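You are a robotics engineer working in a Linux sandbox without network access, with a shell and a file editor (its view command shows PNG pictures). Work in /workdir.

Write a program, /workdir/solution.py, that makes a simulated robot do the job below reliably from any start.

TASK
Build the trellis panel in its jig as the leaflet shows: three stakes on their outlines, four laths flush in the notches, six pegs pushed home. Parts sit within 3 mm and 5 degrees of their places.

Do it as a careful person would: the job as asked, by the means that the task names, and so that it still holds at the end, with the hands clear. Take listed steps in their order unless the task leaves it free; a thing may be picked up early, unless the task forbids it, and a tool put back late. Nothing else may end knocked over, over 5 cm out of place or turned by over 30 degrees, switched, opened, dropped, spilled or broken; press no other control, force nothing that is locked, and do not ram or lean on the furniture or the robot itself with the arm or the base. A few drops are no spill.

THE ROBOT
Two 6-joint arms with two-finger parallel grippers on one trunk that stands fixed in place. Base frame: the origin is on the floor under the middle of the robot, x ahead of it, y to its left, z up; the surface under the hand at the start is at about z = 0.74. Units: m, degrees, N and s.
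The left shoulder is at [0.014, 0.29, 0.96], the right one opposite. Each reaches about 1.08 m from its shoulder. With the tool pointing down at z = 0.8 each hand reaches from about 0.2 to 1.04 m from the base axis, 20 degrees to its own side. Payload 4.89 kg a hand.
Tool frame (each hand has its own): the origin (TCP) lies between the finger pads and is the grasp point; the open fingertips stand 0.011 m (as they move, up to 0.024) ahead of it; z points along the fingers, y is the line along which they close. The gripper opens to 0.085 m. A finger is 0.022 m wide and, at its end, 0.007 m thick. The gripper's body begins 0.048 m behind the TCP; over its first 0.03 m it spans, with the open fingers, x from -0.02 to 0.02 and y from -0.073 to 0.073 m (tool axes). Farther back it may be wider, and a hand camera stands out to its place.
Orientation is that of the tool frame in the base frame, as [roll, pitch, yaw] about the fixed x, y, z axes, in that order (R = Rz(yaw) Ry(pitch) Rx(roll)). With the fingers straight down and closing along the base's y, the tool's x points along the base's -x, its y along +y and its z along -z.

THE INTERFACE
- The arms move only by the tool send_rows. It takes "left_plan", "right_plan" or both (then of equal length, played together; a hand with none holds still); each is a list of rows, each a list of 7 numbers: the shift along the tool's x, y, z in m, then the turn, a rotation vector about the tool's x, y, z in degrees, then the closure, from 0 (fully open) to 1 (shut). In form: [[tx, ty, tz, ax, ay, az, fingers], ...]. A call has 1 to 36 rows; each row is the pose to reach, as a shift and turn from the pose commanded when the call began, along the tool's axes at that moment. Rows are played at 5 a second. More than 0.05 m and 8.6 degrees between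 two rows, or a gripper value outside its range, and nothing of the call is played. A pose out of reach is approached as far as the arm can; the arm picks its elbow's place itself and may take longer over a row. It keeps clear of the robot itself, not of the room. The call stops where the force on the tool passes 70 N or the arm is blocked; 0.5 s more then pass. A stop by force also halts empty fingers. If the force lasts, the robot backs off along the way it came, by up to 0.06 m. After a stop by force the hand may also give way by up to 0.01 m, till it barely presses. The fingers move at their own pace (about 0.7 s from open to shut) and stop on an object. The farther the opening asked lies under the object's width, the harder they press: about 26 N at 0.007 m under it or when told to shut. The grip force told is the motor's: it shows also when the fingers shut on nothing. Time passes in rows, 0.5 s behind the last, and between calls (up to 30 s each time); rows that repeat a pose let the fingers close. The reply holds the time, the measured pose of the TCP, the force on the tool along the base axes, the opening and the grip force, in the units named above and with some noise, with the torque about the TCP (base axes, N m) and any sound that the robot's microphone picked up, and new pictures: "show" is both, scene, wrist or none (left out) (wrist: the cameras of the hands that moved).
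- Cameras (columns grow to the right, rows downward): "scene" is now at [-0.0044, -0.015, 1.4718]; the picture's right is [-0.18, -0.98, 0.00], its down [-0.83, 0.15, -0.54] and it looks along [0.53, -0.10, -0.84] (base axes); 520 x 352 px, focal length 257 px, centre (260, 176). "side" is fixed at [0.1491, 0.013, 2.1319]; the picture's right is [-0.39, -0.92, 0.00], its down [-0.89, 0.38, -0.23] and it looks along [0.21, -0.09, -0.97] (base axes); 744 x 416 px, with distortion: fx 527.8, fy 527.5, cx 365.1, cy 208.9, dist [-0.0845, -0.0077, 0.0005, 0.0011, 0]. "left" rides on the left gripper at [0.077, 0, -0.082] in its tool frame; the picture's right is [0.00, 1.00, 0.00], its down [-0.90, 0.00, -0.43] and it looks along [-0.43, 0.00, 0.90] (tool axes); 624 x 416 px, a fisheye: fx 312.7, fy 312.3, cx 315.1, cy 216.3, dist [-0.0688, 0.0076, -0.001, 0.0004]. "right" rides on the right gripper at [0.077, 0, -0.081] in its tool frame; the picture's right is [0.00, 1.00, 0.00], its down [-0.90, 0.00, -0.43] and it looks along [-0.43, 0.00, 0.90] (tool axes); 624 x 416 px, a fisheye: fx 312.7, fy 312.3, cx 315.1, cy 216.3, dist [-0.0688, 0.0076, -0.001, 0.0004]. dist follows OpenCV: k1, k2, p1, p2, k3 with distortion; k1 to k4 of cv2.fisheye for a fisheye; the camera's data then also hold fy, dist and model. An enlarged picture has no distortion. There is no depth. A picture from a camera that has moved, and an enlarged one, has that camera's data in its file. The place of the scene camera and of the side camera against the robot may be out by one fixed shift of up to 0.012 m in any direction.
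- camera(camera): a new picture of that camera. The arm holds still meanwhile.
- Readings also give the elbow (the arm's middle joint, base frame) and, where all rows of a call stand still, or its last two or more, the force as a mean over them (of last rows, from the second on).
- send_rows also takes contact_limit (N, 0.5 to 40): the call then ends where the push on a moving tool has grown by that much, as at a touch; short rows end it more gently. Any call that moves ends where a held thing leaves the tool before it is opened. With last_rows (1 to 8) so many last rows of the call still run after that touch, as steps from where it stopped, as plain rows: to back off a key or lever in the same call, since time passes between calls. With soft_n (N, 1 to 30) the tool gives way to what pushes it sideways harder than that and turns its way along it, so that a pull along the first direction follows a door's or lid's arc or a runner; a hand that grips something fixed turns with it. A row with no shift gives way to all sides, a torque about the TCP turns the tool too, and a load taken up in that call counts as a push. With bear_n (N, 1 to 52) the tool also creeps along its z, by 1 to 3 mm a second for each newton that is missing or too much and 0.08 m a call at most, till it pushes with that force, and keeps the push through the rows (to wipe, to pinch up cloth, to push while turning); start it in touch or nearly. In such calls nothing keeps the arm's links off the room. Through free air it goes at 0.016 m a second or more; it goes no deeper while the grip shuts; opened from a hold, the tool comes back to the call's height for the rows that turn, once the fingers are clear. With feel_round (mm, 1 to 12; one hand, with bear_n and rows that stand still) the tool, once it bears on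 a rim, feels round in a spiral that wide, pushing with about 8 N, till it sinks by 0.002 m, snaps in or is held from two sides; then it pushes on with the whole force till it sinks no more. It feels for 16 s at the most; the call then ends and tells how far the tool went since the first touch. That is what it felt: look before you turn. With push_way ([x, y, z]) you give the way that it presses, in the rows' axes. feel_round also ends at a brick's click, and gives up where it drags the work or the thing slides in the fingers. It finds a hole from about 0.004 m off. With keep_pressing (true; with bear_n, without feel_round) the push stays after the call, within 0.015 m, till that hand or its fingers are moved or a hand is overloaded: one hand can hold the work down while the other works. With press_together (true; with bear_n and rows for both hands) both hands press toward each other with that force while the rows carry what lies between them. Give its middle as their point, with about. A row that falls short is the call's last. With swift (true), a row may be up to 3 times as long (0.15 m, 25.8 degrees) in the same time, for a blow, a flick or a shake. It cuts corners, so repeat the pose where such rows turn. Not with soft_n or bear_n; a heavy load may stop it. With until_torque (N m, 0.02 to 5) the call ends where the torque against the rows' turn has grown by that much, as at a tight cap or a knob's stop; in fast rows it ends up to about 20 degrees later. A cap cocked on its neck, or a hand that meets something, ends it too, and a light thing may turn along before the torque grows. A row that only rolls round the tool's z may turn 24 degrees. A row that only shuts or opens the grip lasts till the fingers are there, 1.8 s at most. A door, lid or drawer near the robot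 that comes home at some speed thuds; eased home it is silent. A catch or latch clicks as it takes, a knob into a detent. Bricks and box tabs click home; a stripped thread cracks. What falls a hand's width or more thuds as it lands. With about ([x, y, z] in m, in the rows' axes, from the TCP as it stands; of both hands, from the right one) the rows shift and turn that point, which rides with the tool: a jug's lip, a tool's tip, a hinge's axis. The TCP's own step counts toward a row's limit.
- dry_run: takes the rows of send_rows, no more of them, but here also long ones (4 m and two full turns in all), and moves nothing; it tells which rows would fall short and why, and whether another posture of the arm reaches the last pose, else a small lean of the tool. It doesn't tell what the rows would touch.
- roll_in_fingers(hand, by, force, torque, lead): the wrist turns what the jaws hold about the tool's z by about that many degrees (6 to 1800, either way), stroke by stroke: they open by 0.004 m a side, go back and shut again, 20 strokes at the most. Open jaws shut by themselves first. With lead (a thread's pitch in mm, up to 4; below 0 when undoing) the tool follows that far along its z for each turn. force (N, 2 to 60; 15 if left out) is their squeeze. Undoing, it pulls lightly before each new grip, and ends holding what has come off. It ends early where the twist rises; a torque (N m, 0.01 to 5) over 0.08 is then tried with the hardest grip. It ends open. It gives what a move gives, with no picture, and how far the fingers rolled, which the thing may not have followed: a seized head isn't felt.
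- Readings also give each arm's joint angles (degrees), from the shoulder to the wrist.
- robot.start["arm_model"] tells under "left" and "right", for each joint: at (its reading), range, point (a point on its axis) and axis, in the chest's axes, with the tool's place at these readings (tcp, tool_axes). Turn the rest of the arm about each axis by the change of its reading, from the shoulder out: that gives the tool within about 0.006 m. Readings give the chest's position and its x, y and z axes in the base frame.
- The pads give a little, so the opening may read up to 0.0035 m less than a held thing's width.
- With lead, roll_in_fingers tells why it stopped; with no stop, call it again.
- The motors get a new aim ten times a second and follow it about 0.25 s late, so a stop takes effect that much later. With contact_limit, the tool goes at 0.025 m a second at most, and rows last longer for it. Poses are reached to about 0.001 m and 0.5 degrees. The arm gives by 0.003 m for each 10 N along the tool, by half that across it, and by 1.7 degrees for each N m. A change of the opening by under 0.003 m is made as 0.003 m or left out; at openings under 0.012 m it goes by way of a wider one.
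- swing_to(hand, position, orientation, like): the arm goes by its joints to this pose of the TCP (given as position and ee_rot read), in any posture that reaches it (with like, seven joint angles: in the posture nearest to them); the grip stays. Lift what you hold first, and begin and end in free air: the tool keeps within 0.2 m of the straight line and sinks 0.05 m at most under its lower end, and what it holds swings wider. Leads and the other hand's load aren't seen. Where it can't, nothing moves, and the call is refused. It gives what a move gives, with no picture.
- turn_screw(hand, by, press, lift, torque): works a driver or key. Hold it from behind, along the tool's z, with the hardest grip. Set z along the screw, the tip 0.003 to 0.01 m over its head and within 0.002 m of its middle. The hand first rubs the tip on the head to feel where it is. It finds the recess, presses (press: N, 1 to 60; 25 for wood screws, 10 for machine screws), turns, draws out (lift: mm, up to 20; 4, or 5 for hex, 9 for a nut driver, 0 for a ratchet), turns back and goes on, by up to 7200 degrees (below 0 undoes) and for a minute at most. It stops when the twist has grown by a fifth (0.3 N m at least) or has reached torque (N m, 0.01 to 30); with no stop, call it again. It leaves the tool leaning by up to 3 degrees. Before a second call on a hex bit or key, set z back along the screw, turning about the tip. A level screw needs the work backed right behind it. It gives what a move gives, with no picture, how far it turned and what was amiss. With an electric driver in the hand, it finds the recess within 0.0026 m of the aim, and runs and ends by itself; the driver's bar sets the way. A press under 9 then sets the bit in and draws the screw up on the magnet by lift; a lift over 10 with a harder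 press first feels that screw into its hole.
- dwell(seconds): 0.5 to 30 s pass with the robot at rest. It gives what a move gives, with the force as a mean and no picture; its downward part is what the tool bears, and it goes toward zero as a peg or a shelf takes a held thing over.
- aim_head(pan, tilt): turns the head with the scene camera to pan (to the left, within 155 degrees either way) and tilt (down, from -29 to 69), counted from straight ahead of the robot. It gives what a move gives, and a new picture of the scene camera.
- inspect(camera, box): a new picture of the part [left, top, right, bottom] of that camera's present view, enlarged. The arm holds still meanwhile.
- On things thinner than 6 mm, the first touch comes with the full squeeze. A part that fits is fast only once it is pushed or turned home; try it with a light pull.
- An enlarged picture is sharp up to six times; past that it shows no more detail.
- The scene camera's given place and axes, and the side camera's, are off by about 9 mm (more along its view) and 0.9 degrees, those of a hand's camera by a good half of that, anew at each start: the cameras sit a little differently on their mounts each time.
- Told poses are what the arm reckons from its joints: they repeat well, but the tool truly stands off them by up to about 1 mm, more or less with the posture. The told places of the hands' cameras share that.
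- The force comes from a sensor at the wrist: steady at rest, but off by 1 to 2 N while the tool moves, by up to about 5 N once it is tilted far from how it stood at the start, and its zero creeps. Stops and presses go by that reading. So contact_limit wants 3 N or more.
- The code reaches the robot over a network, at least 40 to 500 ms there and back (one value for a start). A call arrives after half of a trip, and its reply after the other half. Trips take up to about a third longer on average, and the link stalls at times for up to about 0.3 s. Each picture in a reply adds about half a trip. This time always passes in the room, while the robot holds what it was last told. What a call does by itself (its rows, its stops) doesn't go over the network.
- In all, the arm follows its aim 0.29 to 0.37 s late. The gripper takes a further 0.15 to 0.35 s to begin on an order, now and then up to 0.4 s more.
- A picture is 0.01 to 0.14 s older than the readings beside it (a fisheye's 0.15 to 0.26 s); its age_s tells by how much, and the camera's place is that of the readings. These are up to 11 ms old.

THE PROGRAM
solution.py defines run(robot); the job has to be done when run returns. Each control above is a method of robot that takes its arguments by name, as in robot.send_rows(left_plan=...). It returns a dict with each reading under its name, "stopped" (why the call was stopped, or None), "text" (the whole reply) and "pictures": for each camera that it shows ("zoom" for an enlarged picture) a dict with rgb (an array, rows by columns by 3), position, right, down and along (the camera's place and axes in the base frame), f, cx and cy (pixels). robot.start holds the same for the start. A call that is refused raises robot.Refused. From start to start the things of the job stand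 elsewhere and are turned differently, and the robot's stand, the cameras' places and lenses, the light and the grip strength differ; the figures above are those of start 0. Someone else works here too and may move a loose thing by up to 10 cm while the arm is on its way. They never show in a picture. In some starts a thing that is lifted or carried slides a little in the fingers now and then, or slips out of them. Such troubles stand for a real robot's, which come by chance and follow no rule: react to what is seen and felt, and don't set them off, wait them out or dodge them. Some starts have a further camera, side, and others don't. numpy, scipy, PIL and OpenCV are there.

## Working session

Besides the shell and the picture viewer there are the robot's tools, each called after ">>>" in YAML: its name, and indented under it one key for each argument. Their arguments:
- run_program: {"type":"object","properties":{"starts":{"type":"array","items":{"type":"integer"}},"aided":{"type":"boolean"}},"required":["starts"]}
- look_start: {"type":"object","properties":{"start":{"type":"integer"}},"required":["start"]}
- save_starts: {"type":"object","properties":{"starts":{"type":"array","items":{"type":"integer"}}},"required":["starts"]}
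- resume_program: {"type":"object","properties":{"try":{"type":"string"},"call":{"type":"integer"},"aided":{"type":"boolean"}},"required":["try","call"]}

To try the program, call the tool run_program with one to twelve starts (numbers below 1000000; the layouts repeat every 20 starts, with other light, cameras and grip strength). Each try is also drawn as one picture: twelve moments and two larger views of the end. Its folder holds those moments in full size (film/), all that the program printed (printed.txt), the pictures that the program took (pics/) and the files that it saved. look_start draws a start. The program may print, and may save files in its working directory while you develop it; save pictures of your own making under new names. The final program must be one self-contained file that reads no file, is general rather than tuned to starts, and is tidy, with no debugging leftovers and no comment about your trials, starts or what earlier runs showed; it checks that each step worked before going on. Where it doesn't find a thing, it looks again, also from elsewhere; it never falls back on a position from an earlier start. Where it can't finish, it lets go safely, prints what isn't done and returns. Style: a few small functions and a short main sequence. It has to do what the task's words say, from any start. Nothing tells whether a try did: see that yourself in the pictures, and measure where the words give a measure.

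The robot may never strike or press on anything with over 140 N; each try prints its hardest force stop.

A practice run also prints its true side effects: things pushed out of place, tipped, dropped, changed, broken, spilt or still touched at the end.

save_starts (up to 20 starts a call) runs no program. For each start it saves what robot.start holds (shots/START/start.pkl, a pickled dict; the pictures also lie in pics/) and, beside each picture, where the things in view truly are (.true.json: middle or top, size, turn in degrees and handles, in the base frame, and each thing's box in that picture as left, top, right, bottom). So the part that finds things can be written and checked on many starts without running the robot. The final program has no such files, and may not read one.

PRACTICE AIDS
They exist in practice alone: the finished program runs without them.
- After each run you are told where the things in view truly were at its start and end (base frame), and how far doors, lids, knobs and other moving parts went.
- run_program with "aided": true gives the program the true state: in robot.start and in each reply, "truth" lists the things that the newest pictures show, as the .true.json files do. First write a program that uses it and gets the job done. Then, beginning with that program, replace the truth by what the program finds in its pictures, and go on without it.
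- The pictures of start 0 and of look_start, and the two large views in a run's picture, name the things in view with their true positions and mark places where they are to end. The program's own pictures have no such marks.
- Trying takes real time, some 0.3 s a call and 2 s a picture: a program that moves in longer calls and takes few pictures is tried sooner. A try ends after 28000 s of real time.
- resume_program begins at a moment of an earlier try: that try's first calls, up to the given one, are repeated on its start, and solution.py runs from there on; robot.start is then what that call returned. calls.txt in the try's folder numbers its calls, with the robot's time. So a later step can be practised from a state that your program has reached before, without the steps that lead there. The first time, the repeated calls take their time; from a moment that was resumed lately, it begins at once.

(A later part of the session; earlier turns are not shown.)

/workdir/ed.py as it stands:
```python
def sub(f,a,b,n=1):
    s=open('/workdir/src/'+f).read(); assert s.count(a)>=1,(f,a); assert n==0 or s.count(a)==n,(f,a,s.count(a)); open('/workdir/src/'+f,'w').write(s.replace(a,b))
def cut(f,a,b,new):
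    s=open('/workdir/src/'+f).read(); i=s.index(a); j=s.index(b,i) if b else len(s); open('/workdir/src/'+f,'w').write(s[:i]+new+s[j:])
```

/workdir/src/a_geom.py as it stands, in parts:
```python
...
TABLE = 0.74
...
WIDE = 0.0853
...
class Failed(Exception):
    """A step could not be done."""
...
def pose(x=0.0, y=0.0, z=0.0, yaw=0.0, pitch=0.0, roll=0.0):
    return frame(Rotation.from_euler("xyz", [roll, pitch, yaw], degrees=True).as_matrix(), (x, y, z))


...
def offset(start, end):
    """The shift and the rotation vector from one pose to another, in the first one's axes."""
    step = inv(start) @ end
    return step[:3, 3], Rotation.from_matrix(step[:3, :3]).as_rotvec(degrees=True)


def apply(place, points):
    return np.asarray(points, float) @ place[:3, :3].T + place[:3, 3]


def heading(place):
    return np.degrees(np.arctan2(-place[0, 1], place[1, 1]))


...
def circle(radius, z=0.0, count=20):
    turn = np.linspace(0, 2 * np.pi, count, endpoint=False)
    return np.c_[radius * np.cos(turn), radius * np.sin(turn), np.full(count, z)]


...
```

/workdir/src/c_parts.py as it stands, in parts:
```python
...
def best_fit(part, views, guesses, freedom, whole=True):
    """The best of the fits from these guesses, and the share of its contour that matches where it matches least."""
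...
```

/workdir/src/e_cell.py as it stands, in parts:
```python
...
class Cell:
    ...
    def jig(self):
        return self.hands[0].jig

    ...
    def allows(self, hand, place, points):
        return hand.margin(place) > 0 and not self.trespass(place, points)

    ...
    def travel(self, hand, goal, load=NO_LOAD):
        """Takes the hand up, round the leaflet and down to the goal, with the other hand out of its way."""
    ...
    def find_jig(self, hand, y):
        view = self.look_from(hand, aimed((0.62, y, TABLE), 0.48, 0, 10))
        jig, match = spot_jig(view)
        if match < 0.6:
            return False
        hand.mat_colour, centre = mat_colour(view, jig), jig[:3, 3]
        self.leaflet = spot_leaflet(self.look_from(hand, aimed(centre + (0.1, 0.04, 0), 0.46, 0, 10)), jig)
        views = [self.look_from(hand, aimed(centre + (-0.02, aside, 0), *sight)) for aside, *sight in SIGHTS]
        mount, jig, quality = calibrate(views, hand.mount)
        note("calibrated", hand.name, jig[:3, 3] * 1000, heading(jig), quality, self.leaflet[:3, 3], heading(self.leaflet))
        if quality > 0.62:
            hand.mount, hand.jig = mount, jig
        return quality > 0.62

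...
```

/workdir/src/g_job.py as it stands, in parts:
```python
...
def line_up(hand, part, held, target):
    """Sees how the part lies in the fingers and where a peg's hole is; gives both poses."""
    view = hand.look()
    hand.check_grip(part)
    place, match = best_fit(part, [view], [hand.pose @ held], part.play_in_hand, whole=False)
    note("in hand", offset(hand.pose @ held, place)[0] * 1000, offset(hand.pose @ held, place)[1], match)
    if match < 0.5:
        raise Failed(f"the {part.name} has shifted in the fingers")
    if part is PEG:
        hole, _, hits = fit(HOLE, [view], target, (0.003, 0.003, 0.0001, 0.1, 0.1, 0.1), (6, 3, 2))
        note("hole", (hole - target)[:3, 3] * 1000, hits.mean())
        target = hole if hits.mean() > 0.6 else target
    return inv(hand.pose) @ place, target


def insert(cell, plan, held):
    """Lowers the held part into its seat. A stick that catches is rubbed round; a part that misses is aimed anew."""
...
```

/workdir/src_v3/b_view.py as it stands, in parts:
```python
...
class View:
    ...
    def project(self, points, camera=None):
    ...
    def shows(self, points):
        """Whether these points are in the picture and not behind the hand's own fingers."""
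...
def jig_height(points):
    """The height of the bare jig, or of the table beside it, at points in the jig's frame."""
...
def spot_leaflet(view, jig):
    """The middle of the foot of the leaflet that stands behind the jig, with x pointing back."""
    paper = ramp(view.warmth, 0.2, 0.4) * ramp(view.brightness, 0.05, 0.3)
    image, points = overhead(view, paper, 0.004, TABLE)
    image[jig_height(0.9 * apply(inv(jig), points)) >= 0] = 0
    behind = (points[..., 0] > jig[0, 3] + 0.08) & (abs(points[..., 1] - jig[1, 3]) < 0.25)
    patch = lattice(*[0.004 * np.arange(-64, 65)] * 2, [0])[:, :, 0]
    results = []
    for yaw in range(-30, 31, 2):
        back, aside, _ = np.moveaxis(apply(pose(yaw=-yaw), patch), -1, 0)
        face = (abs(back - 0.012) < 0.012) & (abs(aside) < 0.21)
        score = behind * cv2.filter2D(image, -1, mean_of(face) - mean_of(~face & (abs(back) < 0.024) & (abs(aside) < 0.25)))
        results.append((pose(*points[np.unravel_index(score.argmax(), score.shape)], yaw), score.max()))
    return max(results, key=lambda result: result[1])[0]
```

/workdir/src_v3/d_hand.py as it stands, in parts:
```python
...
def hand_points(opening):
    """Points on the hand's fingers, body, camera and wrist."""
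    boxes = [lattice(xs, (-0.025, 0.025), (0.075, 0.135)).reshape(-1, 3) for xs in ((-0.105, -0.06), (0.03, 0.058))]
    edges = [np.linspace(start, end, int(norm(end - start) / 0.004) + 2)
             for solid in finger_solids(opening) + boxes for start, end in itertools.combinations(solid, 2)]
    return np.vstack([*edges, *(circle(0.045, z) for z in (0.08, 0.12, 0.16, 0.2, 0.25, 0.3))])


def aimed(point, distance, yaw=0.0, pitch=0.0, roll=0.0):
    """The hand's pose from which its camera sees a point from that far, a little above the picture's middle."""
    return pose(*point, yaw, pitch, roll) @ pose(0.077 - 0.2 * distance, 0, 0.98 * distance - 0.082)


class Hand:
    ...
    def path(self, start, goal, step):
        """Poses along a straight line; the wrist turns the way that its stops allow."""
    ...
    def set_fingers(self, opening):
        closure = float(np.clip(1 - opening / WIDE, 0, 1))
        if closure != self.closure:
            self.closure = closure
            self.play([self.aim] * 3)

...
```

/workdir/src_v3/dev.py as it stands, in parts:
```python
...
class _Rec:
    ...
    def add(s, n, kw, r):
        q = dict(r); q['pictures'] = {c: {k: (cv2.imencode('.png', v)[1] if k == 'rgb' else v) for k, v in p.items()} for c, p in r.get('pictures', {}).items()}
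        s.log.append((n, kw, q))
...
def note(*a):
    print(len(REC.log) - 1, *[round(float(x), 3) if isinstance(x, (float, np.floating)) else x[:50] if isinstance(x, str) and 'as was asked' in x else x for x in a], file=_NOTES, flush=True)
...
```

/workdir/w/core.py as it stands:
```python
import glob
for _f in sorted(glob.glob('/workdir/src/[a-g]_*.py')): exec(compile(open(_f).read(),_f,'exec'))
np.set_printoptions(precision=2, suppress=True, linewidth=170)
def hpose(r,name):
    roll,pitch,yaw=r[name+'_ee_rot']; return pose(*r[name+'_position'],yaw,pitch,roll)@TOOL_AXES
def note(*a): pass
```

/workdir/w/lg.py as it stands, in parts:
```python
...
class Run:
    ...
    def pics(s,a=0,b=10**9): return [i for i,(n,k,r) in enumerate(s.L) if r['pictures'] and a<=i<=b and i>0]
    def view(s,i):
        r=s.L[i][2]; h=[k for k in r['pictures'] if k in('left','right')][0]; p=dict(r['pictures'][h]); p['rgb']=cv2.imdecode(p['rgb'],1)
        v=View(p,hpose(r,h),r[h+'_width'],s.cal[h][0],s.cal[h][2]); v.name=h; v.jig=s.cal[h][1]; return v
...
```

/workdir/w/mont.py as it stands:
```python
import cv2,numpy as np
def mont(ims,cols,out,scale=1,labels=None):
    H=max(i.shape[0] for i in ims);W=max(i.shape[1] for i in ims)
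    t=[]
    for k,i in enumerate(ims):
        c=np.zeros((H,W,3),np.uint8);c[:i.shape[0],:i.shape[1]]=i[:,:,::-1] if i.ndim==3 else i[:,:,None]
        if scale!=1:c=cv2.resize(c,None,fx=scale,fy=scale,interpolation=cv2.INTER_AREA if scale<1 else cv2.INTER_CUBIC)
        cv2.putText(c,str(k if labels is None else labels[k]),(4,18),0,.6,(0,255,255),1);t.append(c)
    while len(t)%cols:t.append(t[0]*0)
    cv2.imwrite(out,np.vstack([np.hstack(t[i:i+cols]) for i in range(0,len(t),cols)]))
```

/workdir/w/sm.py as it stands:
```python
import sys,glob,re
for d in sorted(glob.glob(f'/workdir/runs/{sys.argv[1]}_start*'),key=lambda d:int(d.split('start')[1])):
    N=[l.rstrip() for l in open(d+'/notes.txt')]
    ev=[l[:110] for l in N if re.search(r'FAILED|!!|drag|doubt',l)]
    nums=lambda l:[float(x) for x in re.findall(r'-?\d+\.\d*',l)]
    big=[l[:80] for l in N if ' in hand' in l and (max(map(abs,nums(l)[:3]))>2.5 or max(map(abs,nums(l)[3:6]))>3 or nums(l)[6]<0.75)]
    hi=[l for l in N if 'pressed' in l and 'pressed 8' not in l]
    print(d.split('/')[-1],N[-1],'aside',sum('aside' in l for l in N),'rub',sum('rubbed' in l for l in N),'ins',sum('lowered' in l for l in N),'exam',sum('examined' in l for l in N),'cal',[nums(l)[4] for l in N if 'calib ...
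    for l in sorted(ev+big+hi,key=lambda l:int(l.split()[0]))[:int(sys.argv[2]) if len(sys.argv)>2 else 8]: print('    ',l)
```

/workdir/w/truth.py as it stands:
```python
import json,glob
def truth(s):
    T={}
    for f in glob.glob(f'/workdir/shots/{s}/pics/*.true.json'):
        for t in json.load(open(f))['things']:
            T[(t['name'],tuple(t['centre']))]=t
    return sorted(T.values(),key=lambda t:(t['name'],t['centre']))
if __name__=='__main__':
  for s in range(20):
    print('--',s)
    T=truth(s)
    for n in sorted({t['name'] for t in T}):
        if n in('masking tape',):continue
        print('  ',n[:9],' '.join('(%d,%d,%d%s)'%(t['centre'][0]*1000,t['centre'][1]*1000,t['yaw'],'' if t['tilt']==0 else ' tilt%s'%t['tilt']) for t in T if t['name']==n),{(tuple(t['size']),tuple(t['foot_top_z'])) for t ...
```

>>> resume_program:
  try: "029_start21"
  call: 289

```text
start 21: the program ran to its end; ended at 1049 s after 154 calls; force stops 0; side effects: none; picture: runs/030_start21/film.png
truly, at the start (base frame, m): notched stake middle [0.476, -0.023, 0.748], turned -90.0 degrees; notched stake middle [0.519, 0.055, 0.748], turned -91.0 degrees; notched stake middle [0.57, -0.002, 0.748], turned -89.0 degrees; drilled lath middle [0.646, 0.262, 0.748], turned 0.0 degrees; long lath middle [0.663, 0.208, 0.748], turned -1.0 degrees; long lath middle [0.632, 0.322, 0.748], turned 5.0 degrees; drilled lath middle [0.638, 0.445, 0.748], turned -83.0 degrees; wooden peg middle [0.524, -0.345, 0.754], turned 81.0 degrees; wooden peg middle [0.454, -0.258, 0.754], turned 140.0 degrees; wooden peg middle [0.517, -0.196, 0.754], turned 116.0 degrees; wooden peg middle [0.571, -0.28, 0.754], turned 89.0 degrees; wooden peg middle [0.804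, -0.126, 0.754], turned 89.0 degrees; wooden peg middle [0.874, -0.259, 0.754], turned 88.0 degrees; peg holder middle [0.665, -0.34, 0.751], turned -90.0 degrees; wooden mallet middle [1.03, -0.45, 0.77], turned -78.0 degrees
truly, at the end (base frame, m): notched stake middle [0.698, -0.04, 0.76], turned -90.0 degrees; notched stake middle [0.638, -0.04, 0.76], turned -90.0 degrees; notched stake middle [0.758, -0.04, 0.76], turned -90.0 degrees; drilled lath middle [0.646, 0.262, 0.748], turned 0.0 degrees; long lath middle [0.663, 0.208, 0.748], turned -1.0 degrees; long lath middle [0.632, 0.322, 0.748], turned 5.0 degrees; drilled lath middle [0.638, 0.445, 0.748], turned -83.0 degrees; wooden peg middle [0.524, -0.345, 0.754], turned 81.0 degrees; wooden peg middle [0.454, -0.258, 0.754], turned 140.0 degrees; wooden peg middle [0.517, -0.196, 0.754], turned 116.0 degrees; wooden peg middle [0.571, -0.28, 0.754], turned 89.0 degrees; wooden peg middle [0.804, -0.126, 0.754], turned 89.0 degrees; wooden peg middle [0.874, -0.259, 0.754], turned 88.0 degrees; leaflet middle [0.998, 0.006, 0.873], turned -97.0 degrees; peg holder middle [0.665, -0.34, 0.751], turned -90.0 degrees
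```

```bash
cd /workdir; cut -c1-150 runs/030_start21/notes.txt | grep -v "pressed\| grip"
```

```text
12 examined stake [476.61 -23.67 748.  ] [475.9  -23.02 747.69] 91.232 [ 0. -0.  1.] 180 0.713
12 plans direct:0.7,left,-89,1.00,0.032
16 hover 1.0
37 taken over [0.12 0.39 0.5 ] 0.016 [2.3, -1.1, 2.1]
72 examined stake [476.76 -24.04 748.  ] [475.6  -23.04 747.68] 90.852 [ 0. -0.  1.] -90 0.766
72 plans direct:4.2,left,-89,1.00,0.028
76 hover 1.0
97 taken over [-0.46 -0.65 -0.28] 0.02 [3.0, -1.8, 2.3]
117 examined stake [474.75 -24.34 748.  ] [474.63 -23.12 747.86] 90.049 [ 0. -0.  1.] 0 0.75
117 plans direct:0.7,left,-90,1.00,0.032
121 hover 0.996
132 in hand [ 0.27 -0.18  0.06] [ 0.   -0.06  0.03] 0.922
137 lowered [0.04 0.06 0.2 ]
154 end 1048.9
```

```bash
cd /workdir/w; cat > t11.py <<'E'
from lg import *
from truth import truth
import sys
for d in sorted(glob.glob('/workdir/runs/01[5-9]_start*')):
    s=int(d.split('start')[1])
    try: R=Run(d.split('/')[-1])
    except Exception: continue
    if 'arm_model' not in R.L[0][2] or len(R.L)<60: continue
    T=[t for t in truth(s%20) if t['name']=='leaflet']
    if not T: print(s,'no truth'); continue
    t=T[0]; foot=pose(*t['centre'][:2],TABLE,t['yaw']+90)@pose(-t['size'][1]/2)
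    out=[]
    for h in('left','right'):
        idx=[i for i in R.pics(0,60) if h in R.L[i][2]['pictures']]
        if len(idx)<2: continue
        v=R.view(idx[1]); L=spot_leaflet(v,R.cal[h][1]); sh,rv=offset(foot,L); out.append('%s %4d %4d %5.1f'%(h[0],sh[0]*1000,sh[1]*1000,rv[2]))
    print(d.split('/')[-1],t['size'],np.round(offset(pose(*R.cal['left'][1][:2,3],TABLE),foot)[0][:2]*1000),t['yaw']+90,' | '.join(out))
E
python t11.py
```

```text
017_start7 [0.42, 0.193, 0.265] [172.   8.] 4.0 l   -1   -5  -2.0 | r -561 -205 -34.0
21 no truth
019_start23 [0.42, 0.193, 0.265] [184.  60.] 4.0 l    1    9  -0.0 | r    1    0  -0.0
24 no truth
019_start26 [0.42, 0.193, 0.265] [131. 106.] 3.0 l    0    1   1.0 | r   -1    9   1.0
019_start27 [0.42, 0.193, 0.265] [172.   8.] 4.0 l    1  -14  -0.0 | r    1   -2  -0.0
28 no truth
019_start31 [0.42, 0.193, 0.265] [172. 108.] -13.0 l    0   17  -1.0 | r    0    2   1.0
019_start32 [0.42, 0.193, 0.265] [180. -19.] 5.0 l    0   -7   1.0 | r    0    2   1.0
019_start33 [0.42, 0.193, 0.265] [130.  98.] 2.0 l    1   -1   0.0 | r    1   -5   0.0
019_start35 [0.42, 0.193, 0.265] [198.  67.] -10.0 l    1   -3   0.0 | r    0    7   0.0
019_start37 [0.42, 0.193, 0.265] [145. -19.] 8.0 l    0   -7   0.0 | r    0    3   0.0
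019_start39 [0.42, 0.193, 0.265] [133. -16.] 1.0 l    0    6  -1.0 | r    0    5  -1.0
```

```bash
cd /workdir/w; cat > t9.py <<'E'
from lg import *
ims=[]
for run in ('019_start21','019_start24','019_start28'):
  R=Run(run)
  for h in('left','right'):
    idx=[i for i in R.pics(0,60) if h in R.L[i][2]['pictures']]
    v=R.view(idx[1]); L=spot_leaflet(v,R.cal[h][1]); print(run,h,L[:3,3],heading(L))
    im=v.picture['rgb'].copy()
    for q in v.project(apply(L,np.linspace((0,-0.21,0),(0,0.21,0),40))): cv2.circle(im,tuple(np.int32(q)),1,(255,0,0),-1)
    ims.append(im)
mont(ims,2,'a.png')
E
python t9.py
```

```text
019_start21 left [0.9  0.02 0.74] -8.0
019_start21 right [ 0.89 -0.07  0.74] -8.0
019_start24 left [ 0.88 -0.02  0.74] 2.0
019_start24 right [ 0.88 -0.03  0.74] 4.0
019_start28 left [0.82 0.04 0.74] -8.0
019_start28 right [0.82 0.04 0.74] -8.0
```

View /workdir/w/a.png

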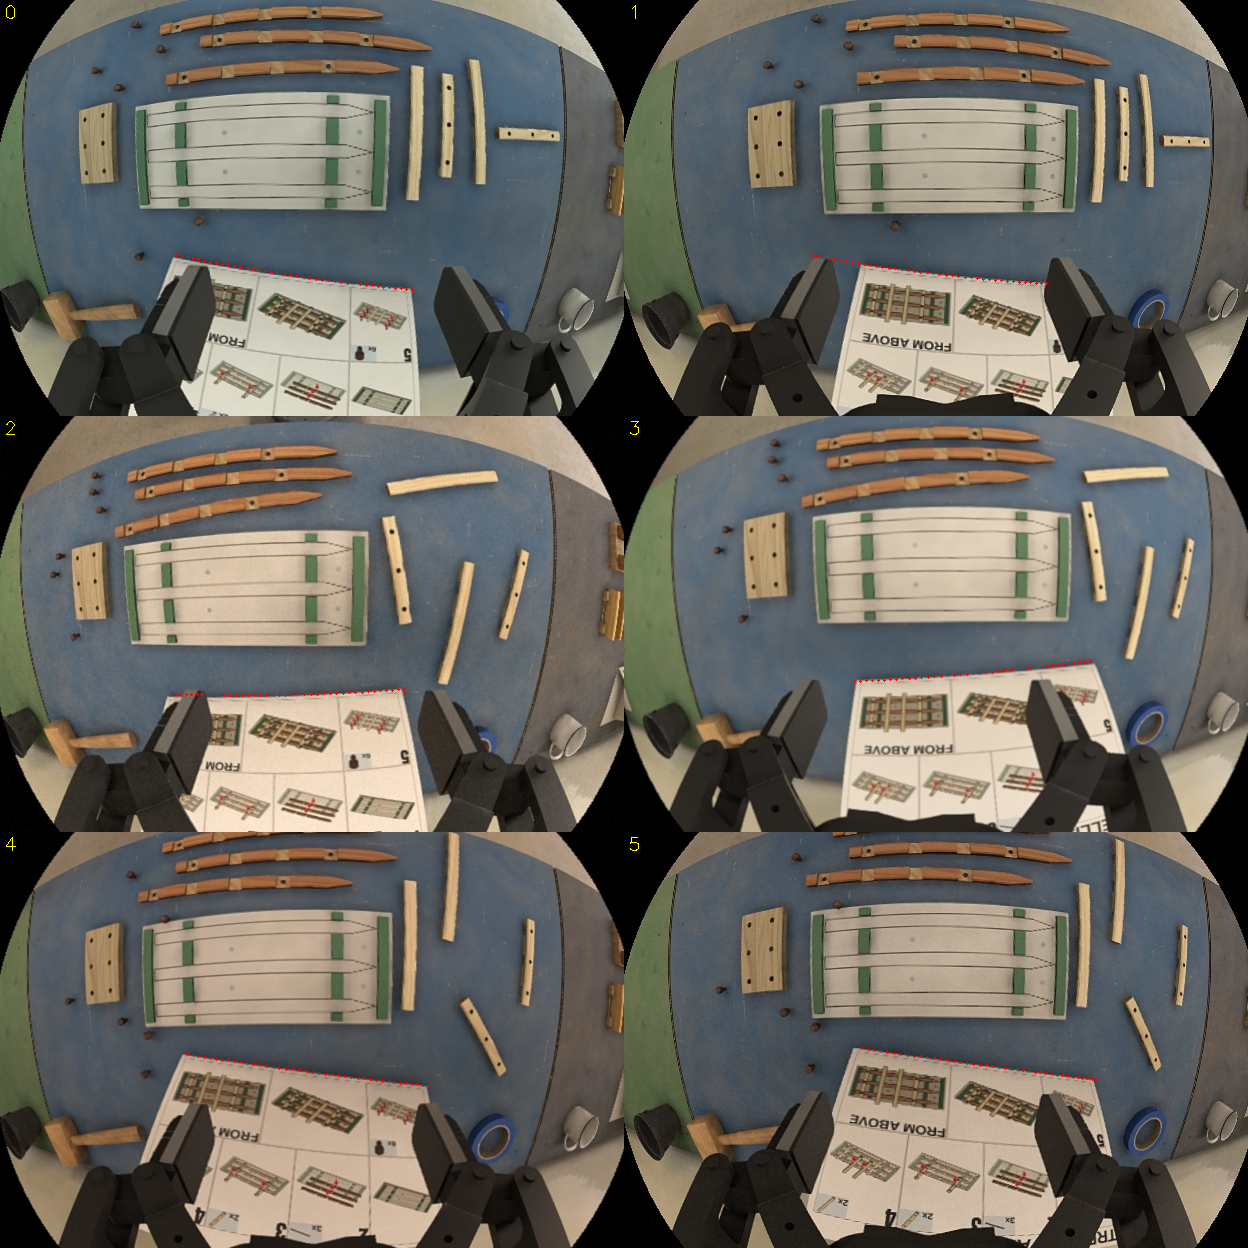

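```bash
cd /workdir; python - <<'E'
import sys; sys.path.insert(0,'/workdir')
from ed import *
sub('e_cell.py','aimed(centre + (0.1, 0.04, 0), 0.46, 0, 10)','aimed(centre + (0.16, 0.04, 0), 0.48, 0, -8)')
sub('b_view.py','''    image[jig_height(0.9 * apply(inv(jig), points)) >= 0] = 0
''','''    image[~view.shows(points)] = 0.5
    image[jig_height(0.9 * apply(inv(jig), points)) >= 0] = 0
''')
E
sh mk.sh; cd w; python t9.py | head -2; for a in "26 262 272" "37 203 212" "28 384 391"; do set -- $a; echo == $1; awk -v a=$2 -v b=$3 '$1>=a-12 && $1<=b+25' ../runs/019_start$1/notes.txt | cut -c1-140; done
```

```text
019_start21 left [0.9  0.02 0.74] -8.0
019_start21 right [0.9  0.01 0.74] -6.000000000000001
== 26
260 examined drilled lath [656.65 284.94 748.  ] [656.36 286.78 747.9 ] 5.678 [-0.  0.  1.] 0.986
260 plans direct:0.4,left,6,1.00,0.032
263 hover 1.0
269 grip -0.273 0.0 21.6
271 FAILED the left hand doesn't hold the drilled lath
283 examined drilled lath [706.82 342.55 748.  ] [705.24 344.51 747.8 ] -176.806 [-0. -0.  1.] 0.984
283 plans direct:0.4,left,3,1.00,0.032
286 hover 1.0
292 grip -0.001 0.02 27.7
297 in hand [0.09 0.53 0.69] [0.   0.05 0.13] 0.975
== 37
192 pressed 8 -0.32 2.4
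205 examined drilled lath [410.32 209.53 748.  ] [411.43 207.75 748.44] -37.42 [-0.  0.  1.] 0.936
205 plans direct:0.5,left,-37,1.00,0.032
208 hover 1.0
211 FAILED the left hand meets something above the drilled lath
222 examined drilled lath [461.79 189.24 748.  ] [464.75 189.16 748.21] 141.996 [0. 0. 1.] 0.894
222 plans direct:0.5,left,-38,1.00,0.032
225 hover 1.0
231 grip -0.293 0.02 20.1
236 in hand [ 0.47 -0.11  0.45] [-0.   -0.04 -0.01] 0.894
== 28
373 pressed 8 0.298 2.0
386 examined long lath [490.82 273.45 748.  ] [491.9  273.9  748.08] -8.021 [-0.  0.  1.] 0.985
386 plans direct:0.0,left,-8,1.00,0.032
389 hover 0.0
390 FAILED the long lath is no longer where it was
401 examined long lath [536.99 242.07 748.  ] [536.24 245.08 747.93] 172.999 [ 0. -0.  1.] 0.941
401 plans direct:0.0,left,-7,1.00,0.032
404 hover 1.0
410 grip -0.469 0.02 41.9
415 in hand [0.01 0.44 0.55] [-0.   -0.09  0.28] 0.882
```

```bash
cd /workdir; python - <<'E'
import sys; sys.path.insert(0,'/workdir')
from ed import *
sub('g_job.py','''    place, match = best_fit(part, [view], [hand.pose @ held], part.play_in_hand, whole=False)
''','''    guesses = [hand.pose @ pose(x, 0, z) @ held for x in (0, -0.005, 0.005) for z in (0, -0.004)]
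    place, match = best_fit(part, [view], guesses, part.play_in_hand, whole=False)
''')
E
cp src/dev.py src/dev2.py; cat >> src/dev2.py <<'E'
_bring, _dropped = bring, set()
def bring(cell, plan, held, height):
    rng = np.random.default_rng(int(cell.jig[0, 3] * 1e6) + len(cell.built))
    if len(cell.built) not in _dropped and rng.random() < 0.45 and height > 0.03:
        _dropped.add(len(cell.built))
        hand = plan.hand
        path = hand.path(hand.pose, plan.target @ inv(held), 0.01)
        spot = path[int(len(path) * rng.uniform(0.3, 0.99))] @ pose(roll=rng.uniform(-25, 25))
        load = apply(held, plan.find.part.corners)
        spot = pose(z=TABLE + 0.056 - apply(spot, np.vstack([load, hand_points(WIDE)]))[:, 2].min()) @ spot
        if cell.allows(hand, spot, hand_points(WIDE)):
            cell.travel(hand, spot, load)
            hand.set_fingers(0.045)
            note("!!DROP", plan.find.part.name, offset(cell.jig, hand.pose @ held)[0] * 1000)
            raise Failed("dropped for the test")
    _bring(cell, plan, held, height)
E
sh mk.sh dev2.py
```

```text
(no output)
```

>>> run_program:
  starts: [40,42,49,50,54,56]

```text
start 40: the program ran to its end; ended at 3116 s after 1115 calls; force stops 9, the hardest at 91 N; side effects: none; picture: runs/031_start40/film.png
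truly, at the start (base frame, m): notched stake middle [0.318, -0.296, 0.748], turned -93.0 degrees; notched stake middle [0.377, -0.177, 0.748], turned -88.0 degrees; notched stake middle [0.42, -0.13, 0.748], turned -90.0 degrees; drilled lath middle [0.655, 0.068, 0.748], turned 115.0 degrees; long lath middle [0.409, 0.095, 0.748], turned 0.0 degrees; long lath middle [0.62, 0.218, 0.748], turned -163.0 degrees; drilled lath middle [0.396, 0.178, 0.748], turned -30.0 degrees; wooden peg middle [0.538, -0.52, 0.754], turned 171.0 degrees; wooden peg middle [0.626, -0.476, 0.754], turned 158.0 degrees; wooden peg middle [0.612, -0.385, 0.754], turned 80.0 degrees; wooden peg middle [0.371, -0.442, 0.754], turned 69.0 degrees; wooden peg middle [0.399, -0.39, 0.754], turned 31.0 degrees; wooden peg middle [0.532, -0.37, 0.754], turned -31.0 degrees; peg holder middle [0.515, -0.44, 0.751], turned -90.0 degrees; leaflet middle [0.858, -0.119, 0.873], turned -88.0 degrees
truly, at the end (base frame, m): notched stake middle [0.548, -0.14, 0.76], turned -90.0 degrees; notched stake middle [0.488, -0.14, 0.76], turned -90.0 degrees; notched stake middle [0.608, -0.14, 0.76], turned -90.0 degrees; drilled lath middle [0.548, -0.29, 0.76], turned -180.0 degrees; long lath middle [0.487, -0.089, 0.776], turned -19.0 degrees; long lath middle [0.548, -0.215, 0.76], turned -180.0 degrees; drilled lath middle [0.549, -0.065, 0.76], turned 0.0 degrees; wooden peg middle [0.538, -0.52, 0.754], turned 171.0 degrees; wooden peg middle [0.626, -0.476, 0.754], turned 158.0 degrees; wooden peg middle [0.612, -0.385, 0.754], turned 80.0 degrees; wooden peg middle [0.371, -0.442, 0.754], turned 69.0 degrees; wooden peg middle [0.399, -0.39, 0.754], turned 31.0 degrees; wooden peg middle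 [0.532, -0.37, 0.754], turned -31.0 degrees; grooved post middle [0.432, 0.735, 0.811], turned 90.0 degrees; short side board middle [0.565, 0.696, 0.77], turned 0.0 degrees; post holder middle [0.395, 0.775, 0.754], turned -90.0 degrees
stake: dropped for the test
stake: dropped for the test
drilled lath: dropped for the test
long lath: dropped for the test
long lath: no loose long lath was found
long lath: no loose long lath was found
long lath: stopped in row 6 (right hand): the force on the tool passed its limit at 70 N (the readings are from after the stop)
long lath: stopped in row 17 (left hand): the force on the tool passed its limit at 70 N (the readings are from after the stop)
long lath: stopped in row 6 (right hand): the force on the tool passed its limit at 70 N (the readings are from after the stop)
long lath: stopped in row 17 (left hand): the force on the tool passed its limit at 70 N (the readings are from after the stop)
long lath: stopped in row 22 (right hand): the force on the tool passed its limit at 83 N (the readings are from after the stop)
long lath: stopped in row 15 (right hand): the force on the tool passed its limit at 70 N (the readings are from after the stop)
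long lath: stopped in row 17 (left hand): the force on the tool passed its limit at 70 N (the readings are from after the stop)
long lath: stopped in row 20 (left hand): the force on the tool passed its limit at 91 N (the readings are from after the stop)
long lath: stopped in row 6 (right hand): the force on the tool passed its limit at 70 N (the readings are from after the stop)
long lath: no loose long lath was found
Stopped, as a long lath could not be built in. Not in place: long lath, peg, peg, peg, peg, peg, peg.

start 42: the program ran to its end; ended at 2453 s after 1019 calls; force stops 0; side effects: none; picture: runs/031_start42/film.png
truly, at the start (base frame, m): notched stake middle [0.373, 0.036, 0.748], turned 92.0 degrees; notched stake middle [0.426, 0.038, 0.748], turned -87.0 degrees; notched stake middle [0.47, 0.02, 0.748], turned -90.0 degrees; drilled lath middle [0.433, 0.358, 0.748], turned -172.0 degrees; long lath middle [0.522, 0.272, 0.748], turned -2.0 degrees; long lath middle [0.647, 0.427, 0.748], turned 176.0 degrees; drilled lath middle [0.662, 0.359, 0.748], turned 169.0 degrees; wooden peg middle [0.374, -0.31, 0.754], turned -132.0 degrees; wooden peg middle [0.449, -0.275, 0.754], turned -129.0 degrees; wooden peg middle [0.46, -0.391, 0.754], turned 82.0 degrees; wooden peg middle [0.466, -0.204, 0.754], turned 138.0 degrees; wooden peg middle [0.67, -0.268, 0.754], turned -91.0 degrees; wooden peg middle [0.418, -0.184, 0.754], turned 109.0 degrees; peg holder middle [0.565, -0.29, 0.751], turned -90.0 degrees; leaflet middle [0.841, 0.059, 0.873], turned -94.0 degrees; masking tape middle [0.92, 0.46, 0.752], turned -90.0 degrees
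truly, at the end (base frame, m): notched stake middle [0.598, 0.01, 0.76], turned -90.0 degrees; notched stake middle [0.538, 0.01, 0.76], turned -90.0 degrees; notched stake middle [0.657, 0.01, 0.76], turned -90.0 degrees; drilled lath middle [0.597, 0.085, 0.76], turned -180.0 degrees; long lath middle [0.598, -0.066, 0.76], turned 0.0 degrees; long lath middle [0.598, 0.009, 0.76], turned 180.0 degrees; drilled lath middle [0.598, -0.141, 0.76], turned -180.0 degrees; wooden peg middle [0.657, 0.084, 0.767], turned -135.0 degrees; wooden peg middle [0.538, -0.141, 0.767], turned -130.0 degrees; wooden peg middle [0.597, 0.084, 0.767], turned 79.0 degrees; wooden peg middle [0.537, 0.085, 0.767], turned -46.0 degrees; wooden peg middle [0.598, -0.141, 0.767], turned -107.0 degrees; wooden peg middle [0.658, -0.141, 0.767], turned 107.0 degrees; grooved post middle [0.408, 0.885, 0.811], turned 0.0 degrees; grooved post middle [0.482, 0.885, 0.811], turned 90.0 degrees; short side board middle [0.615, 0.846, 0.77], turned 0.0 degrees
stake: dropped for the test
stake: no loose stake was found
stake: no loose stake was found
stake: the stake is no longer where it was
stake: dropped for the test
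drilled lath: dropped for the test
long lath: dropped for the test
peg: dropped for the test
The panel is built.

start 49: the program ran to its end; ended at 3663 s after 1544 calls; force stops 0; side effects: none; picture: runs/031_start49/film.png
truly, at the start (base frame, m): notched stake middle [0.357, 0.014, 0.748], turned -93.0 degrees; notched stake middle [0.409, -0.059, 0.748], turned -88.0 degrees; notched stake middle [0.463, -0.03, 0.748], turned -94.0 degrees; drilled lath middle [0.587, 0.414, 0.748], turned -13.0 degrees; long lath middle [0.603, 0.197, 0.748], turned 18.0 degrees; long lath middle [0.57, 0.268, 0.748], turned 0.0 degrees; drilled lath middle [0.593, 0.354, 0.748], turned -2.0 degrees; wooden peg middle [0.707, -0.416, 0.754], turned -87.0 degrees; wooden peg middle [0.693, -0.248, 0.754], turned -177.0 degrees; wooden peg middle [0.351, -0.238, 0.754], turned 19.0 degrees; wooden peg middle [0.755, -0.474, 0.754], turned 54.0 degrees; wooden peg middle [0.805, -0.329, 0.754], turned -44.0 degrees; wooden peg middle [0.416, -0.385, 0.754], turned -42.0 degrees; peg holder middle [0.565, -0.39, 0.751], turned -90.0 degrees; leaflet middle [0.878, -0.065, 0.873], turned -87.0 degrees; masking tape middle [0.92, 0.36, 0.752], turned -90.0 degrees
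truly, at the end (base frame, m): notched stake middle [0.598, -0.09, 0.76], turned -90.0 degrees; notched stake middle [0.538, -0.09, 0.76], turned -90.0 degrees; notched stake middle [0.658, -0.09, 0.76], turned -90.0 degrees; drilled lath middle [0.598, -0.015, 0.76], turned 0.0 degrees; long lath middle [0.598, -0.165, 0.76], turned 0.0 degrees; long lath middle [0.598, -0.09, 0.76], turned 1.0 degrees; drilled lath middle [0.597, -0.24, 0.76], turned 0.0 degrees; wooden peg middle [0.657, -0.239, 0.767], turned -34.0 degrees; wooden peg middle [0.598, -0.015, 0.767], turned 74.0 degrees; wooden peg middle [0.569, -0.061, 0.759], turned 163.0 degrees; wooden peg middle [0.658, -0.015, 0.767], turned 45.0 degrees; wooden peg middle [0.597, -0.24, 0.767], turned -133.0 degrees; wooden peg middle [0.537, -0.24, 0.767], turned -43.0 degrees; grooved post middle [0.408, 0.785, 0.811], turned 0.0 degrees; grooved post middle [0.482, 0.785, 0.811], turned 90.0 degrees; post holder middle [0.445, 0.825, 0.754], turned -90.0 degrees
stake: dropped for the test
stake: no loose stake was found
long lath: the left hand meets something above the long lath
peg: the peg doesn't go into its place
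peg: dropped for the test
peg: no loose peg was found
peg: no loose peg was found
peg: no loose peg was found
Stopped, as a peg could not be built in. Not in place: peg.

start 50: the program ran to its end; ended at 1839 s after 925 calls; force stops 0; side effects: none; picture: runs/031_start50/film.png
truly, at the start (base frame, m): notched stake middle [0.433, 0.052, 0.748], turned 90.0 degrees; notched stake middle [0.473, 0.039, 0.748], turned -90.0 degrees; notched stake middle [0.522, -0.017, 0.748], turned -93.0 degrees; drilled lath middle [0.571, 0.306, 0.748], turned 9.0 degrees; long lath middle [0.654, 0.205, 0.748], turned -5.0 degrees; long lath middle [0.531, 0.436, 0.748], turned 2.0 degrees; drilled lath middle [0.598, 0.373, 0.748], turned -10.0 degrees; wooden peg middle [0.732, -0.292, 0.754], turned -176.0 degrees; wooden peg middle [0.47, -0.317, 0.754], turned -39.0 degrees; wooden peg middle [0.418, -0.378, 0.754], turned 89.0 degrees; wooden peg middle [0.401, -0.198, 0.754], turned -137.0 degrees; wooden peg middle [0.486, -0.355, 0.754], turned -43.0 degrees; wooden peg middle [0.591, -0.443, 0.754], turned 119.0 degrees; peg holder middle [0.615, -0.34, 0.751], turned -90.0 degrees; leaflet middle [0.918, 0.086, 0.873], turned -93.0 degrees; masking tape middle [0.97, 0.41, 0.752], turned -90.0 degrees
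truly, at the end (base frame, m): notched stake middle [0.588, -0.041, 0.76], turned -90.0 degrees; notched stake middle [0.648, -0.04, 0.76], turned -90.0 degrees; notched stake middle [0.708, -0.04, 0.76], turned -90.0 degrees; drilled lath middle [0.647, -0.19, 0.76], turned 0.0 degrees; long lath middle [0.648, -0.116, 0.76], turned 0.0 degrees; long lath middle [0.648, -0.041, 0.76], turned 0.0 degrees; drilled lath middle [0.647, 0.034, 0.76], turned 0.0 degrees; wooden peg middle [0.587, 0.034, 0.767], turned -47.0 degrees; wooden peg middle [0.707, -0.19, 0.767], turned -41.0 degrees; wooden peg middle [0.587, -0.19, 0.767], turned 90.0 degrees; wooden peg middle [0.647, 0.034, 0.767], turned -128.0 degrees; wooden peg middle [0.647, -0.19, 0.767], turned -48.0 degrees; wooden peg middle [0.707, 0.034, 0.767], turned 118.0 degrees; grooved post middle [0.532, 0.835, 0.811], turned 90.0 degrees; post holder middle [0.495, 0.875, 0.754], turned -90.0 degrees; short side board middle [0.665, 0.796, 0.77], turned 0.0 degrees
drilled lath: dropped for the test
long lath: dropped for the test
peg: dropped for the test
peg: dropped for the test
peg: dropped for the test
peg: dropped for the test
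The panel is built.

start 54: the program ran to its end; ended at 4065 s after 1666 calls; force stops 0; side effects: none; picture: runs/031_start54/film.png
truly, at the start (base frame, m): notched stake middle [0.431, 0.097, 0.748], turned -90.0 degrees; notched stake middle [0.475, 0.014, 0.748], turned -91.0 degrees; notched stake middle [0.518, 0.044, 0.748], turned -91.0 degrees; drilled lath middle [0.59, 0.519, 0.748], turned -169.0 degrees; long lath middle [0.659, 0.257, 0.748], turned -1.0 degrees; long lath middle [0.54, 0.397, 0.748], turned 169.0 degrees; drilled lath middle [0.588, 0.319, 0.748], turned -16.0 degrees; wooden peg middle [0.495, -0.349, 0.754], turned -115.0 degrees; wooden peg middle [0.429, -0.298, 0.754], turned 148.0 degrees; wooden peg middle [0.835, -0.332, 0.754], turned -164.0 degrees; wooden peg middle [0.438, -0.212, 0.754], turned 177.0 degrees; wooden peg middle [0.404, -0.236, 0.754], turned -133.0 degrees; wooden peg middle [0.481, -0.314, 0.754], turned -64.0 degrees; peg holder middle [0.615, -0.29, 0.751], turned -90.0 degrees; leaflet middle [0.894, 0.082, 0.873], turned -85.0 degrees; masking tape middle [0.97, 0.46, 0.752], turned -90.0 degrees
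truly, at the end (base frame, m): notched stake middle [0.588, 0.01, 0.76], turned -90.0 degrees; notched stake middle [0.648, 0.01, 0.76], turned -90.0 degrees; notched stake middle [0.708, 0.01, 0.76], turned -90.0 degrees; drilled lath middle [0.648, 0.085, 0.76], turned -180.0 degrees; long lath middle [0.648, -0.066, 0.76], turned 0.0 degrees; long lath middle [0.648, 0.009, 0.76], turned 180.0 degrees; drilled lath middle [0.647, -0.14, 0.76], turned 0.0 degrees; wooden peg middle [0.781, 0.061, 0.747], turned 80.0 degrees; wooden peg middle [0.648, 0.084, 0.767], turned -45.0 degrees; wooden peg middle [0.587, -0.14, 0.767], turned -165.0 degrees; wooden peg middle [0.707, -0.14, 0.767], turned 166.0 degrees; wooden peg middle [0.708, 0.085, 0.767], turned -141.0 degrees; wooden peg middle [0.647, -0.141, 0.767], turned 45.0 degrees; grooved post middle [0.458, 0.885, 0.811], turned 0.0 degrees; grooved post middle [0.532, 0.885, 0.811], turned 90.0 degrees
stake: dropped for the test
drilled lath: dropped for the test
peg: dropped for the test
peg: the peg doesn't go into its place
peg: dropped for the test
peg: the peg's top is -6 mm from its place
peg: dropped for the test
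peg: neither hand gets at the part
peg: neither hand gets at the part
peg: neither hand gets at the part
peg: neither hand gets at the part
peg: neither hand gets at the part
peg: neither hand gets at the part
peg: neither hand gets at the part
peg: neither hand gets at the part
peg: neither hand gets at the part
peg: neither hand gets at the part
peg: neither hand gets at the part
peg: neither hand gets at the part
Stopped, as a peg could not be built in. Not in place: peg.

start 56: the program ran to its end; ended at 849 s after 299 calls; force stops 0; side effects: none; picture: runs/031_start56/film.png
truly, at the start (base frame, m): notched stake middle [0.466, -0.24, 0.748], turned 88.0 degrees; notched stake middle [0.513, -0.062, 0.748], turned -90.0 degrees; notched stake middle [0.575, -0.024, 0.748], turned -89.0 degrees; drilled lath middle [0.712, 0.269, 0.748], turned 2.0 degrees; long lath middle [0.635, 0.212, 0.748], turned -4.0 degrees; long lath middle [0.665, 0.315, 0.748], turned 0.0 degrees; drilled lath middle [0.695, 0.427, 0.748], turned 149.0 degrees; wooden peg middle [0.579, -0.238, 0.754], turned -113.0 degrees; wooden peg middle [0.907, -0.313, 0.754], turned -67.0 degrees; wooden peg middle [0.553, -0.321, 0.754], turned -42.0 degrees; wooden peg middle [0.677, -0.262, 0.754], turned -115.0 degrees; wooden peg middle [0.856, -0.307, 0.754], turned -101.0 degrees; wooden peg middle [0.82, -0.349, 0.754], turned 69.0 degrees; peg holder middle [0.665, -0.34, 0.751], turned -90.0 degrees; leaflet middle [0.948, -0.003, 0.873], turned -94.0 degrees
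truly, at the end (base frame, m): notched stake middle [0.609, -0.155, 0.783], turned 5.0 degrees; notched stake middle [0.758, -0.041, 0.76], turned -90.0 degrees; notched stake middle [0.603, -0.156, 0.767], turned 5.0 degrees; drilled lath middle [0.712, 0.269, 0.748], turned 2.0 degrees; long lath middle [0.635, 0.212, 0.748], turned -4.0 degrees; long lath middle [0.665, 0.315, 0.748], turned 0.0 degrees; drilled lath middle [0.695, 0.427, 0.748], turned 149.0 degrees; wooden peg middle [0.579, -0.238, 0.754], turned -113.0 degrees; wooden peg middle [0.907, -0.313, 0.754], turned -67.0 degrees; wooden peg middle [0.553, -0.321, 0.754], turned -42.0 degrees; wooden peg middle [0.677, -0.262, 0.754], turned -115.0 degrees; wooden peg middle [0.856, -0.307, 0.754], turned -101.0 degrees; wooden peg middle [0.82, -0.349, 0.754], turned 69.0 degrees; grooved post middle [0.508, 0.835, 0.811], turned 0.0 degrees; grooved post middle [0.582, 0.835, 0.811], turned 90.0 degrees; post holder middle [0.545, 0.875, 0.754], turned -90.0 degrees
stake: stopped in row 5 (right hand): the held thing left the tool
stake: dropped for the test
stake: the stake has shifted in the fingers
stake: no loose stake was found
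stake: no loose stake was found
stake: no loose stake was found
Stopped, as a stake could not be built in. Not in place: stake, stake, drilled lath, drilled lath, long lath, long lath, peg, peg, peg, peg, peg, peg.
```

```bash
cd /workdir; python w/sm.py 031 40 | grep -v "dropped for"
```

```text
031_start40 1115 end 3116.1 aside 0 rub 0 ins 6 exam 74 cal [0.743, 0.744]
     117 !!DROP stake [-24.71 110.16  53.64]
     198 drag [-21.65 -12.5    0.  ]
     230 !!DROP stake [-13.41  92.62  58.53]
     257 drag [-21.65 -12.5    0.  ]
     389 !!DROP drilled lath [108.02  20.59  52.28]
     463 !!DROP long lath [33.72 51.6  56.22]
     573 FAILED no loose long lath was found
     674 FAILED no loose long lath was found
     704 !!stop stopped in row 6 (right hand): the force on the tool passed its limit at 70 N (the readings are fro
     704 FAILED stopped in row 6 (right hand): the force on the tool passed its limit at 70 N (the readings are fro
     766 !!stop stopped in row 17 (left hand): the force on the tool passed its limit at 70 N (the readings are fro
     766 FAILED stopped in row 17 (left hand): the force on the tool passed its limit at 70 N (the readings are fro
     797 !!stop stopped in row 6 (right hand): the force on the tool passed its limit at 70 N (the readings are fro
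     797 FAILED stopped in row 6 (right hand): the force on the tool passed its limit at 70 N (the readings are fro
     833 !!stop stopped in row 17 (left hand): the force on the tool passed its limit at 70 N (the readings are fro
     833 FAILED stopped in row 17 (left hand): the force on the tool passed its limit at 70 N (the readings are fro
     857 !!stop stopped in row 22 (right hand): the force on the tool passed its limit at 83 N (the readings are fr
     857 FAILED stopped in row 22 (right hand): the force on the tool passed its limit at 83 N (the readings are fr
     900 !!stop stopped in row 15 (right hand): the force on the tool passed its limit at 70 N (the readings are fr
     900 FAILED stopped in row 15 (right hand): the force on the tool passed its limit at 70 N (the readings are fr
     968 !!stop stopped in row 17 (left hand): the force on the tool passed its limit at 70 N (the readings are fro
     968 FAILED stopped in row 17 (left hand): the force on the tool passed its limit at 70 N (the readings are fro
     1005 !!stop stopped in row 20 (left hand): the force on the tool passed its limit at 91 N (the readings are fr
     1005 FAILED stopped in row 20 (left hand): the force on the tool passed its limit at 91 N (the readings are fr
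     1036 !!stop stopped in row 6 (right hand): the force on the tool passed its limit at 70 N (the readings are fr
     1036 FAILED stopped in row 6 (right hand): the force on the tool passed its limit at 70 N (the readings are fr
     1114 FAILED no loose long lath was found
031_start42 1019 end 2452.9 aside 3 rub 0 ins 13 exam 34 cal [0.754, 0.752]
     117 !!DROP stake [ 7.4  48.24 51.61]
     199 FAILED no loose stake was found
     223 FAILED no loose stake was found
     259 FAILED the stake is no longer where it was
     377 !!DROP stake [-1.52 91.17 53.43]
     470 !!DROP drilled lath [112.75 -33.36  51.83]
     658 !!DROP long lath [289.23 -33.94  55.68]
     729 !!DROP peg [-158.79  -32.87   64.09]
031_start49 1544 end 3663.4 aside 2 rub 2 ins 20 exam 91 cal [0.741, 0.772]
     58 drag [25.  0.  0.]
     140 !!DROP stake [14.59 91.3  53.73]
     225 FAILED no loose stake was found
     504 FAILED the left hand meets something above the long lath
     582 in hand [ 3.48 -0.88 -4.71] [ 1.7   2.42 -0.01] 0.971
     644 FAILED the peg doesn't go into its place
     673 in hand [ 1.62 -1.12 -2.69] [ 1.97  0.12 -0.04] 1.0
     827 !!DROP peg [27.79 12.11 63.88]
     842 drag [ -6.   -10.39   0.  ]
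     865 drag [ 0. 12.  0.]
     888 drag [ -0. -12.   0.]
     911 drag [  6.   -10.39   0.  ]
     934 drag [-12.   0.   0.]
     957 drag [ -0. -12.   0.]
     980 drag [ 0. 12.  0.]
     1003 drag [ -0. -12.   0.]
     1278 FAILED no loose peg was found
     1401 FAILED no loose peg was found
     1543 FAILED no loose peg was found
031_start50 925 end 1838.8 aside 1 rub 0 ins 18 exam 28 cal [0.755, 0.738]
     269 !!DROP drilled lath [150.56  10.2   56.84]
     396 !!DROP long lath [264.94  63.88  52.86]
     469 !!DROP peg [-161.72  -62.8    65.01]
     543 !!DROP peg [-155.64    7.15   65.03]
     612 in hand [ 3.47 -0.   -3.93] [-0.08  3.1   0.04] 0.97
     678 in hand [ 3.46 -0.34 -4.09] [-0.55  3.35  0.04] 0.971
     751 !!DROP peg [-5.44 87.68 65.79]
     867 !!DROP peg [73.79 72.66 65.34]
     894 in hand [ 2.62 -0.17 -0.95] [-0.41  0.25 -0.  ] 0.975
031_start54 1666 end 4064.6 aside 3 rub 2 ins 24 exam 84 cal [0.753, 0.741]
     166 !!DROP stake [ 23.44 102.38  52.38]
     194 drag [-25.   0.   0.]
     273 !!DROP drilled lath [135.34  38.28  52.72]
     555 !!DROP peg [-173.6    20.41   64.66]
     583 in hand [ 5.05  0.42 -1.32] [-0.36  2.51  0.  ] 0.976
     603 in hand [ 2.51 -0.1  -0.55] [ 0.56  3.75 -0.01] 0.951
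     646 FAILED the peg doesn't go into its place
     703 in hand [ 4.72  0.25 -1.6 ] [-0.19  4.66 -0.01] 0.976
     762 !!DROP peg [-195.34  108.15   64.91]
     795 in hand [ 1.96  0.45 -2.66] [-1.3   1.01  0.03] 1.0
     841 in hand [ 1.77  0.79 -2.87] [-1.86 -0.26  0.02] 1.0
     851 in hand [ 3.41 -0.18 -4.4 ] [ 0.99  3.53 -0.  ] 0.971
     866 FAILED the peg's top is -6 mm from its place
     899 in hand [ 1.81  0.82 -2.76] [-2.14  0.05  0.02] 0.97
     1006 !!DROP peg [28.06 87.3  61.24]
     1095 in hand [ 2.51 -0.02 -0.53] [-0.68  3.49 -0.01] 1.0
     1181 drag [-12.5  -21.65   0.  ]
     1181 FAILED neither hand gets at the part
     1219 drag [-12.5  -21.65   0.  ]
     1219 FAILED neither hand gets at the part
     1263 drag [-12.5  -21.65   0.  ]
     1263 FAILED neither hand gets at the part
     1307 drag [-12.5  -21.65   0.  ]
     1307 FAILED neither hand gets at the part
     1359 drag [-12.5  -21.65   0.  ]
     1359 FAILED neither hand gets at the part
     1403 drag [-12.5  -21.65   0.  ]
     1403 FAILED neither hand gets at the part
     1455 drag [-12.5  -21.65   0.  ]
     1455 FAILED neither hand gets at the part
     1493 drag [-12.5  -21.65   0.  ]
     1493 FAILED neither hand gets at the part
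     1531 drag [-12.5  -21.65   0.  ]
     1531 FAILED neither hand gets at the part
     1583 drag [-12.5  -21.65   0.  ]
031_start56 299 end 848.6 aside 0 rub 1 ins 2 exam 15 cal [0.738, 0.741]
     67 !!stop stopped in row 5 (right hand): the held thing left the tool; the commanded pose is now the measured 
     69 FAILED stopped in row 5 (right hand): the held thing left the tool
     147 !!DROP stake [-110.54   88.19   52.89]
     184 in hand [2.84 0.42 1.36] [ 0.   -3.07  0.16] 0.846
     195 in hand [-2.65 -0.34  0.98] [ 0.   -0.52  0.21] 0.385
     201 FAILED the stake has shifted in the fingers
     229 FAILED no loose stake was found
     258 FAILED no loose stake was found
     298 FAILED no loose stake was found
```

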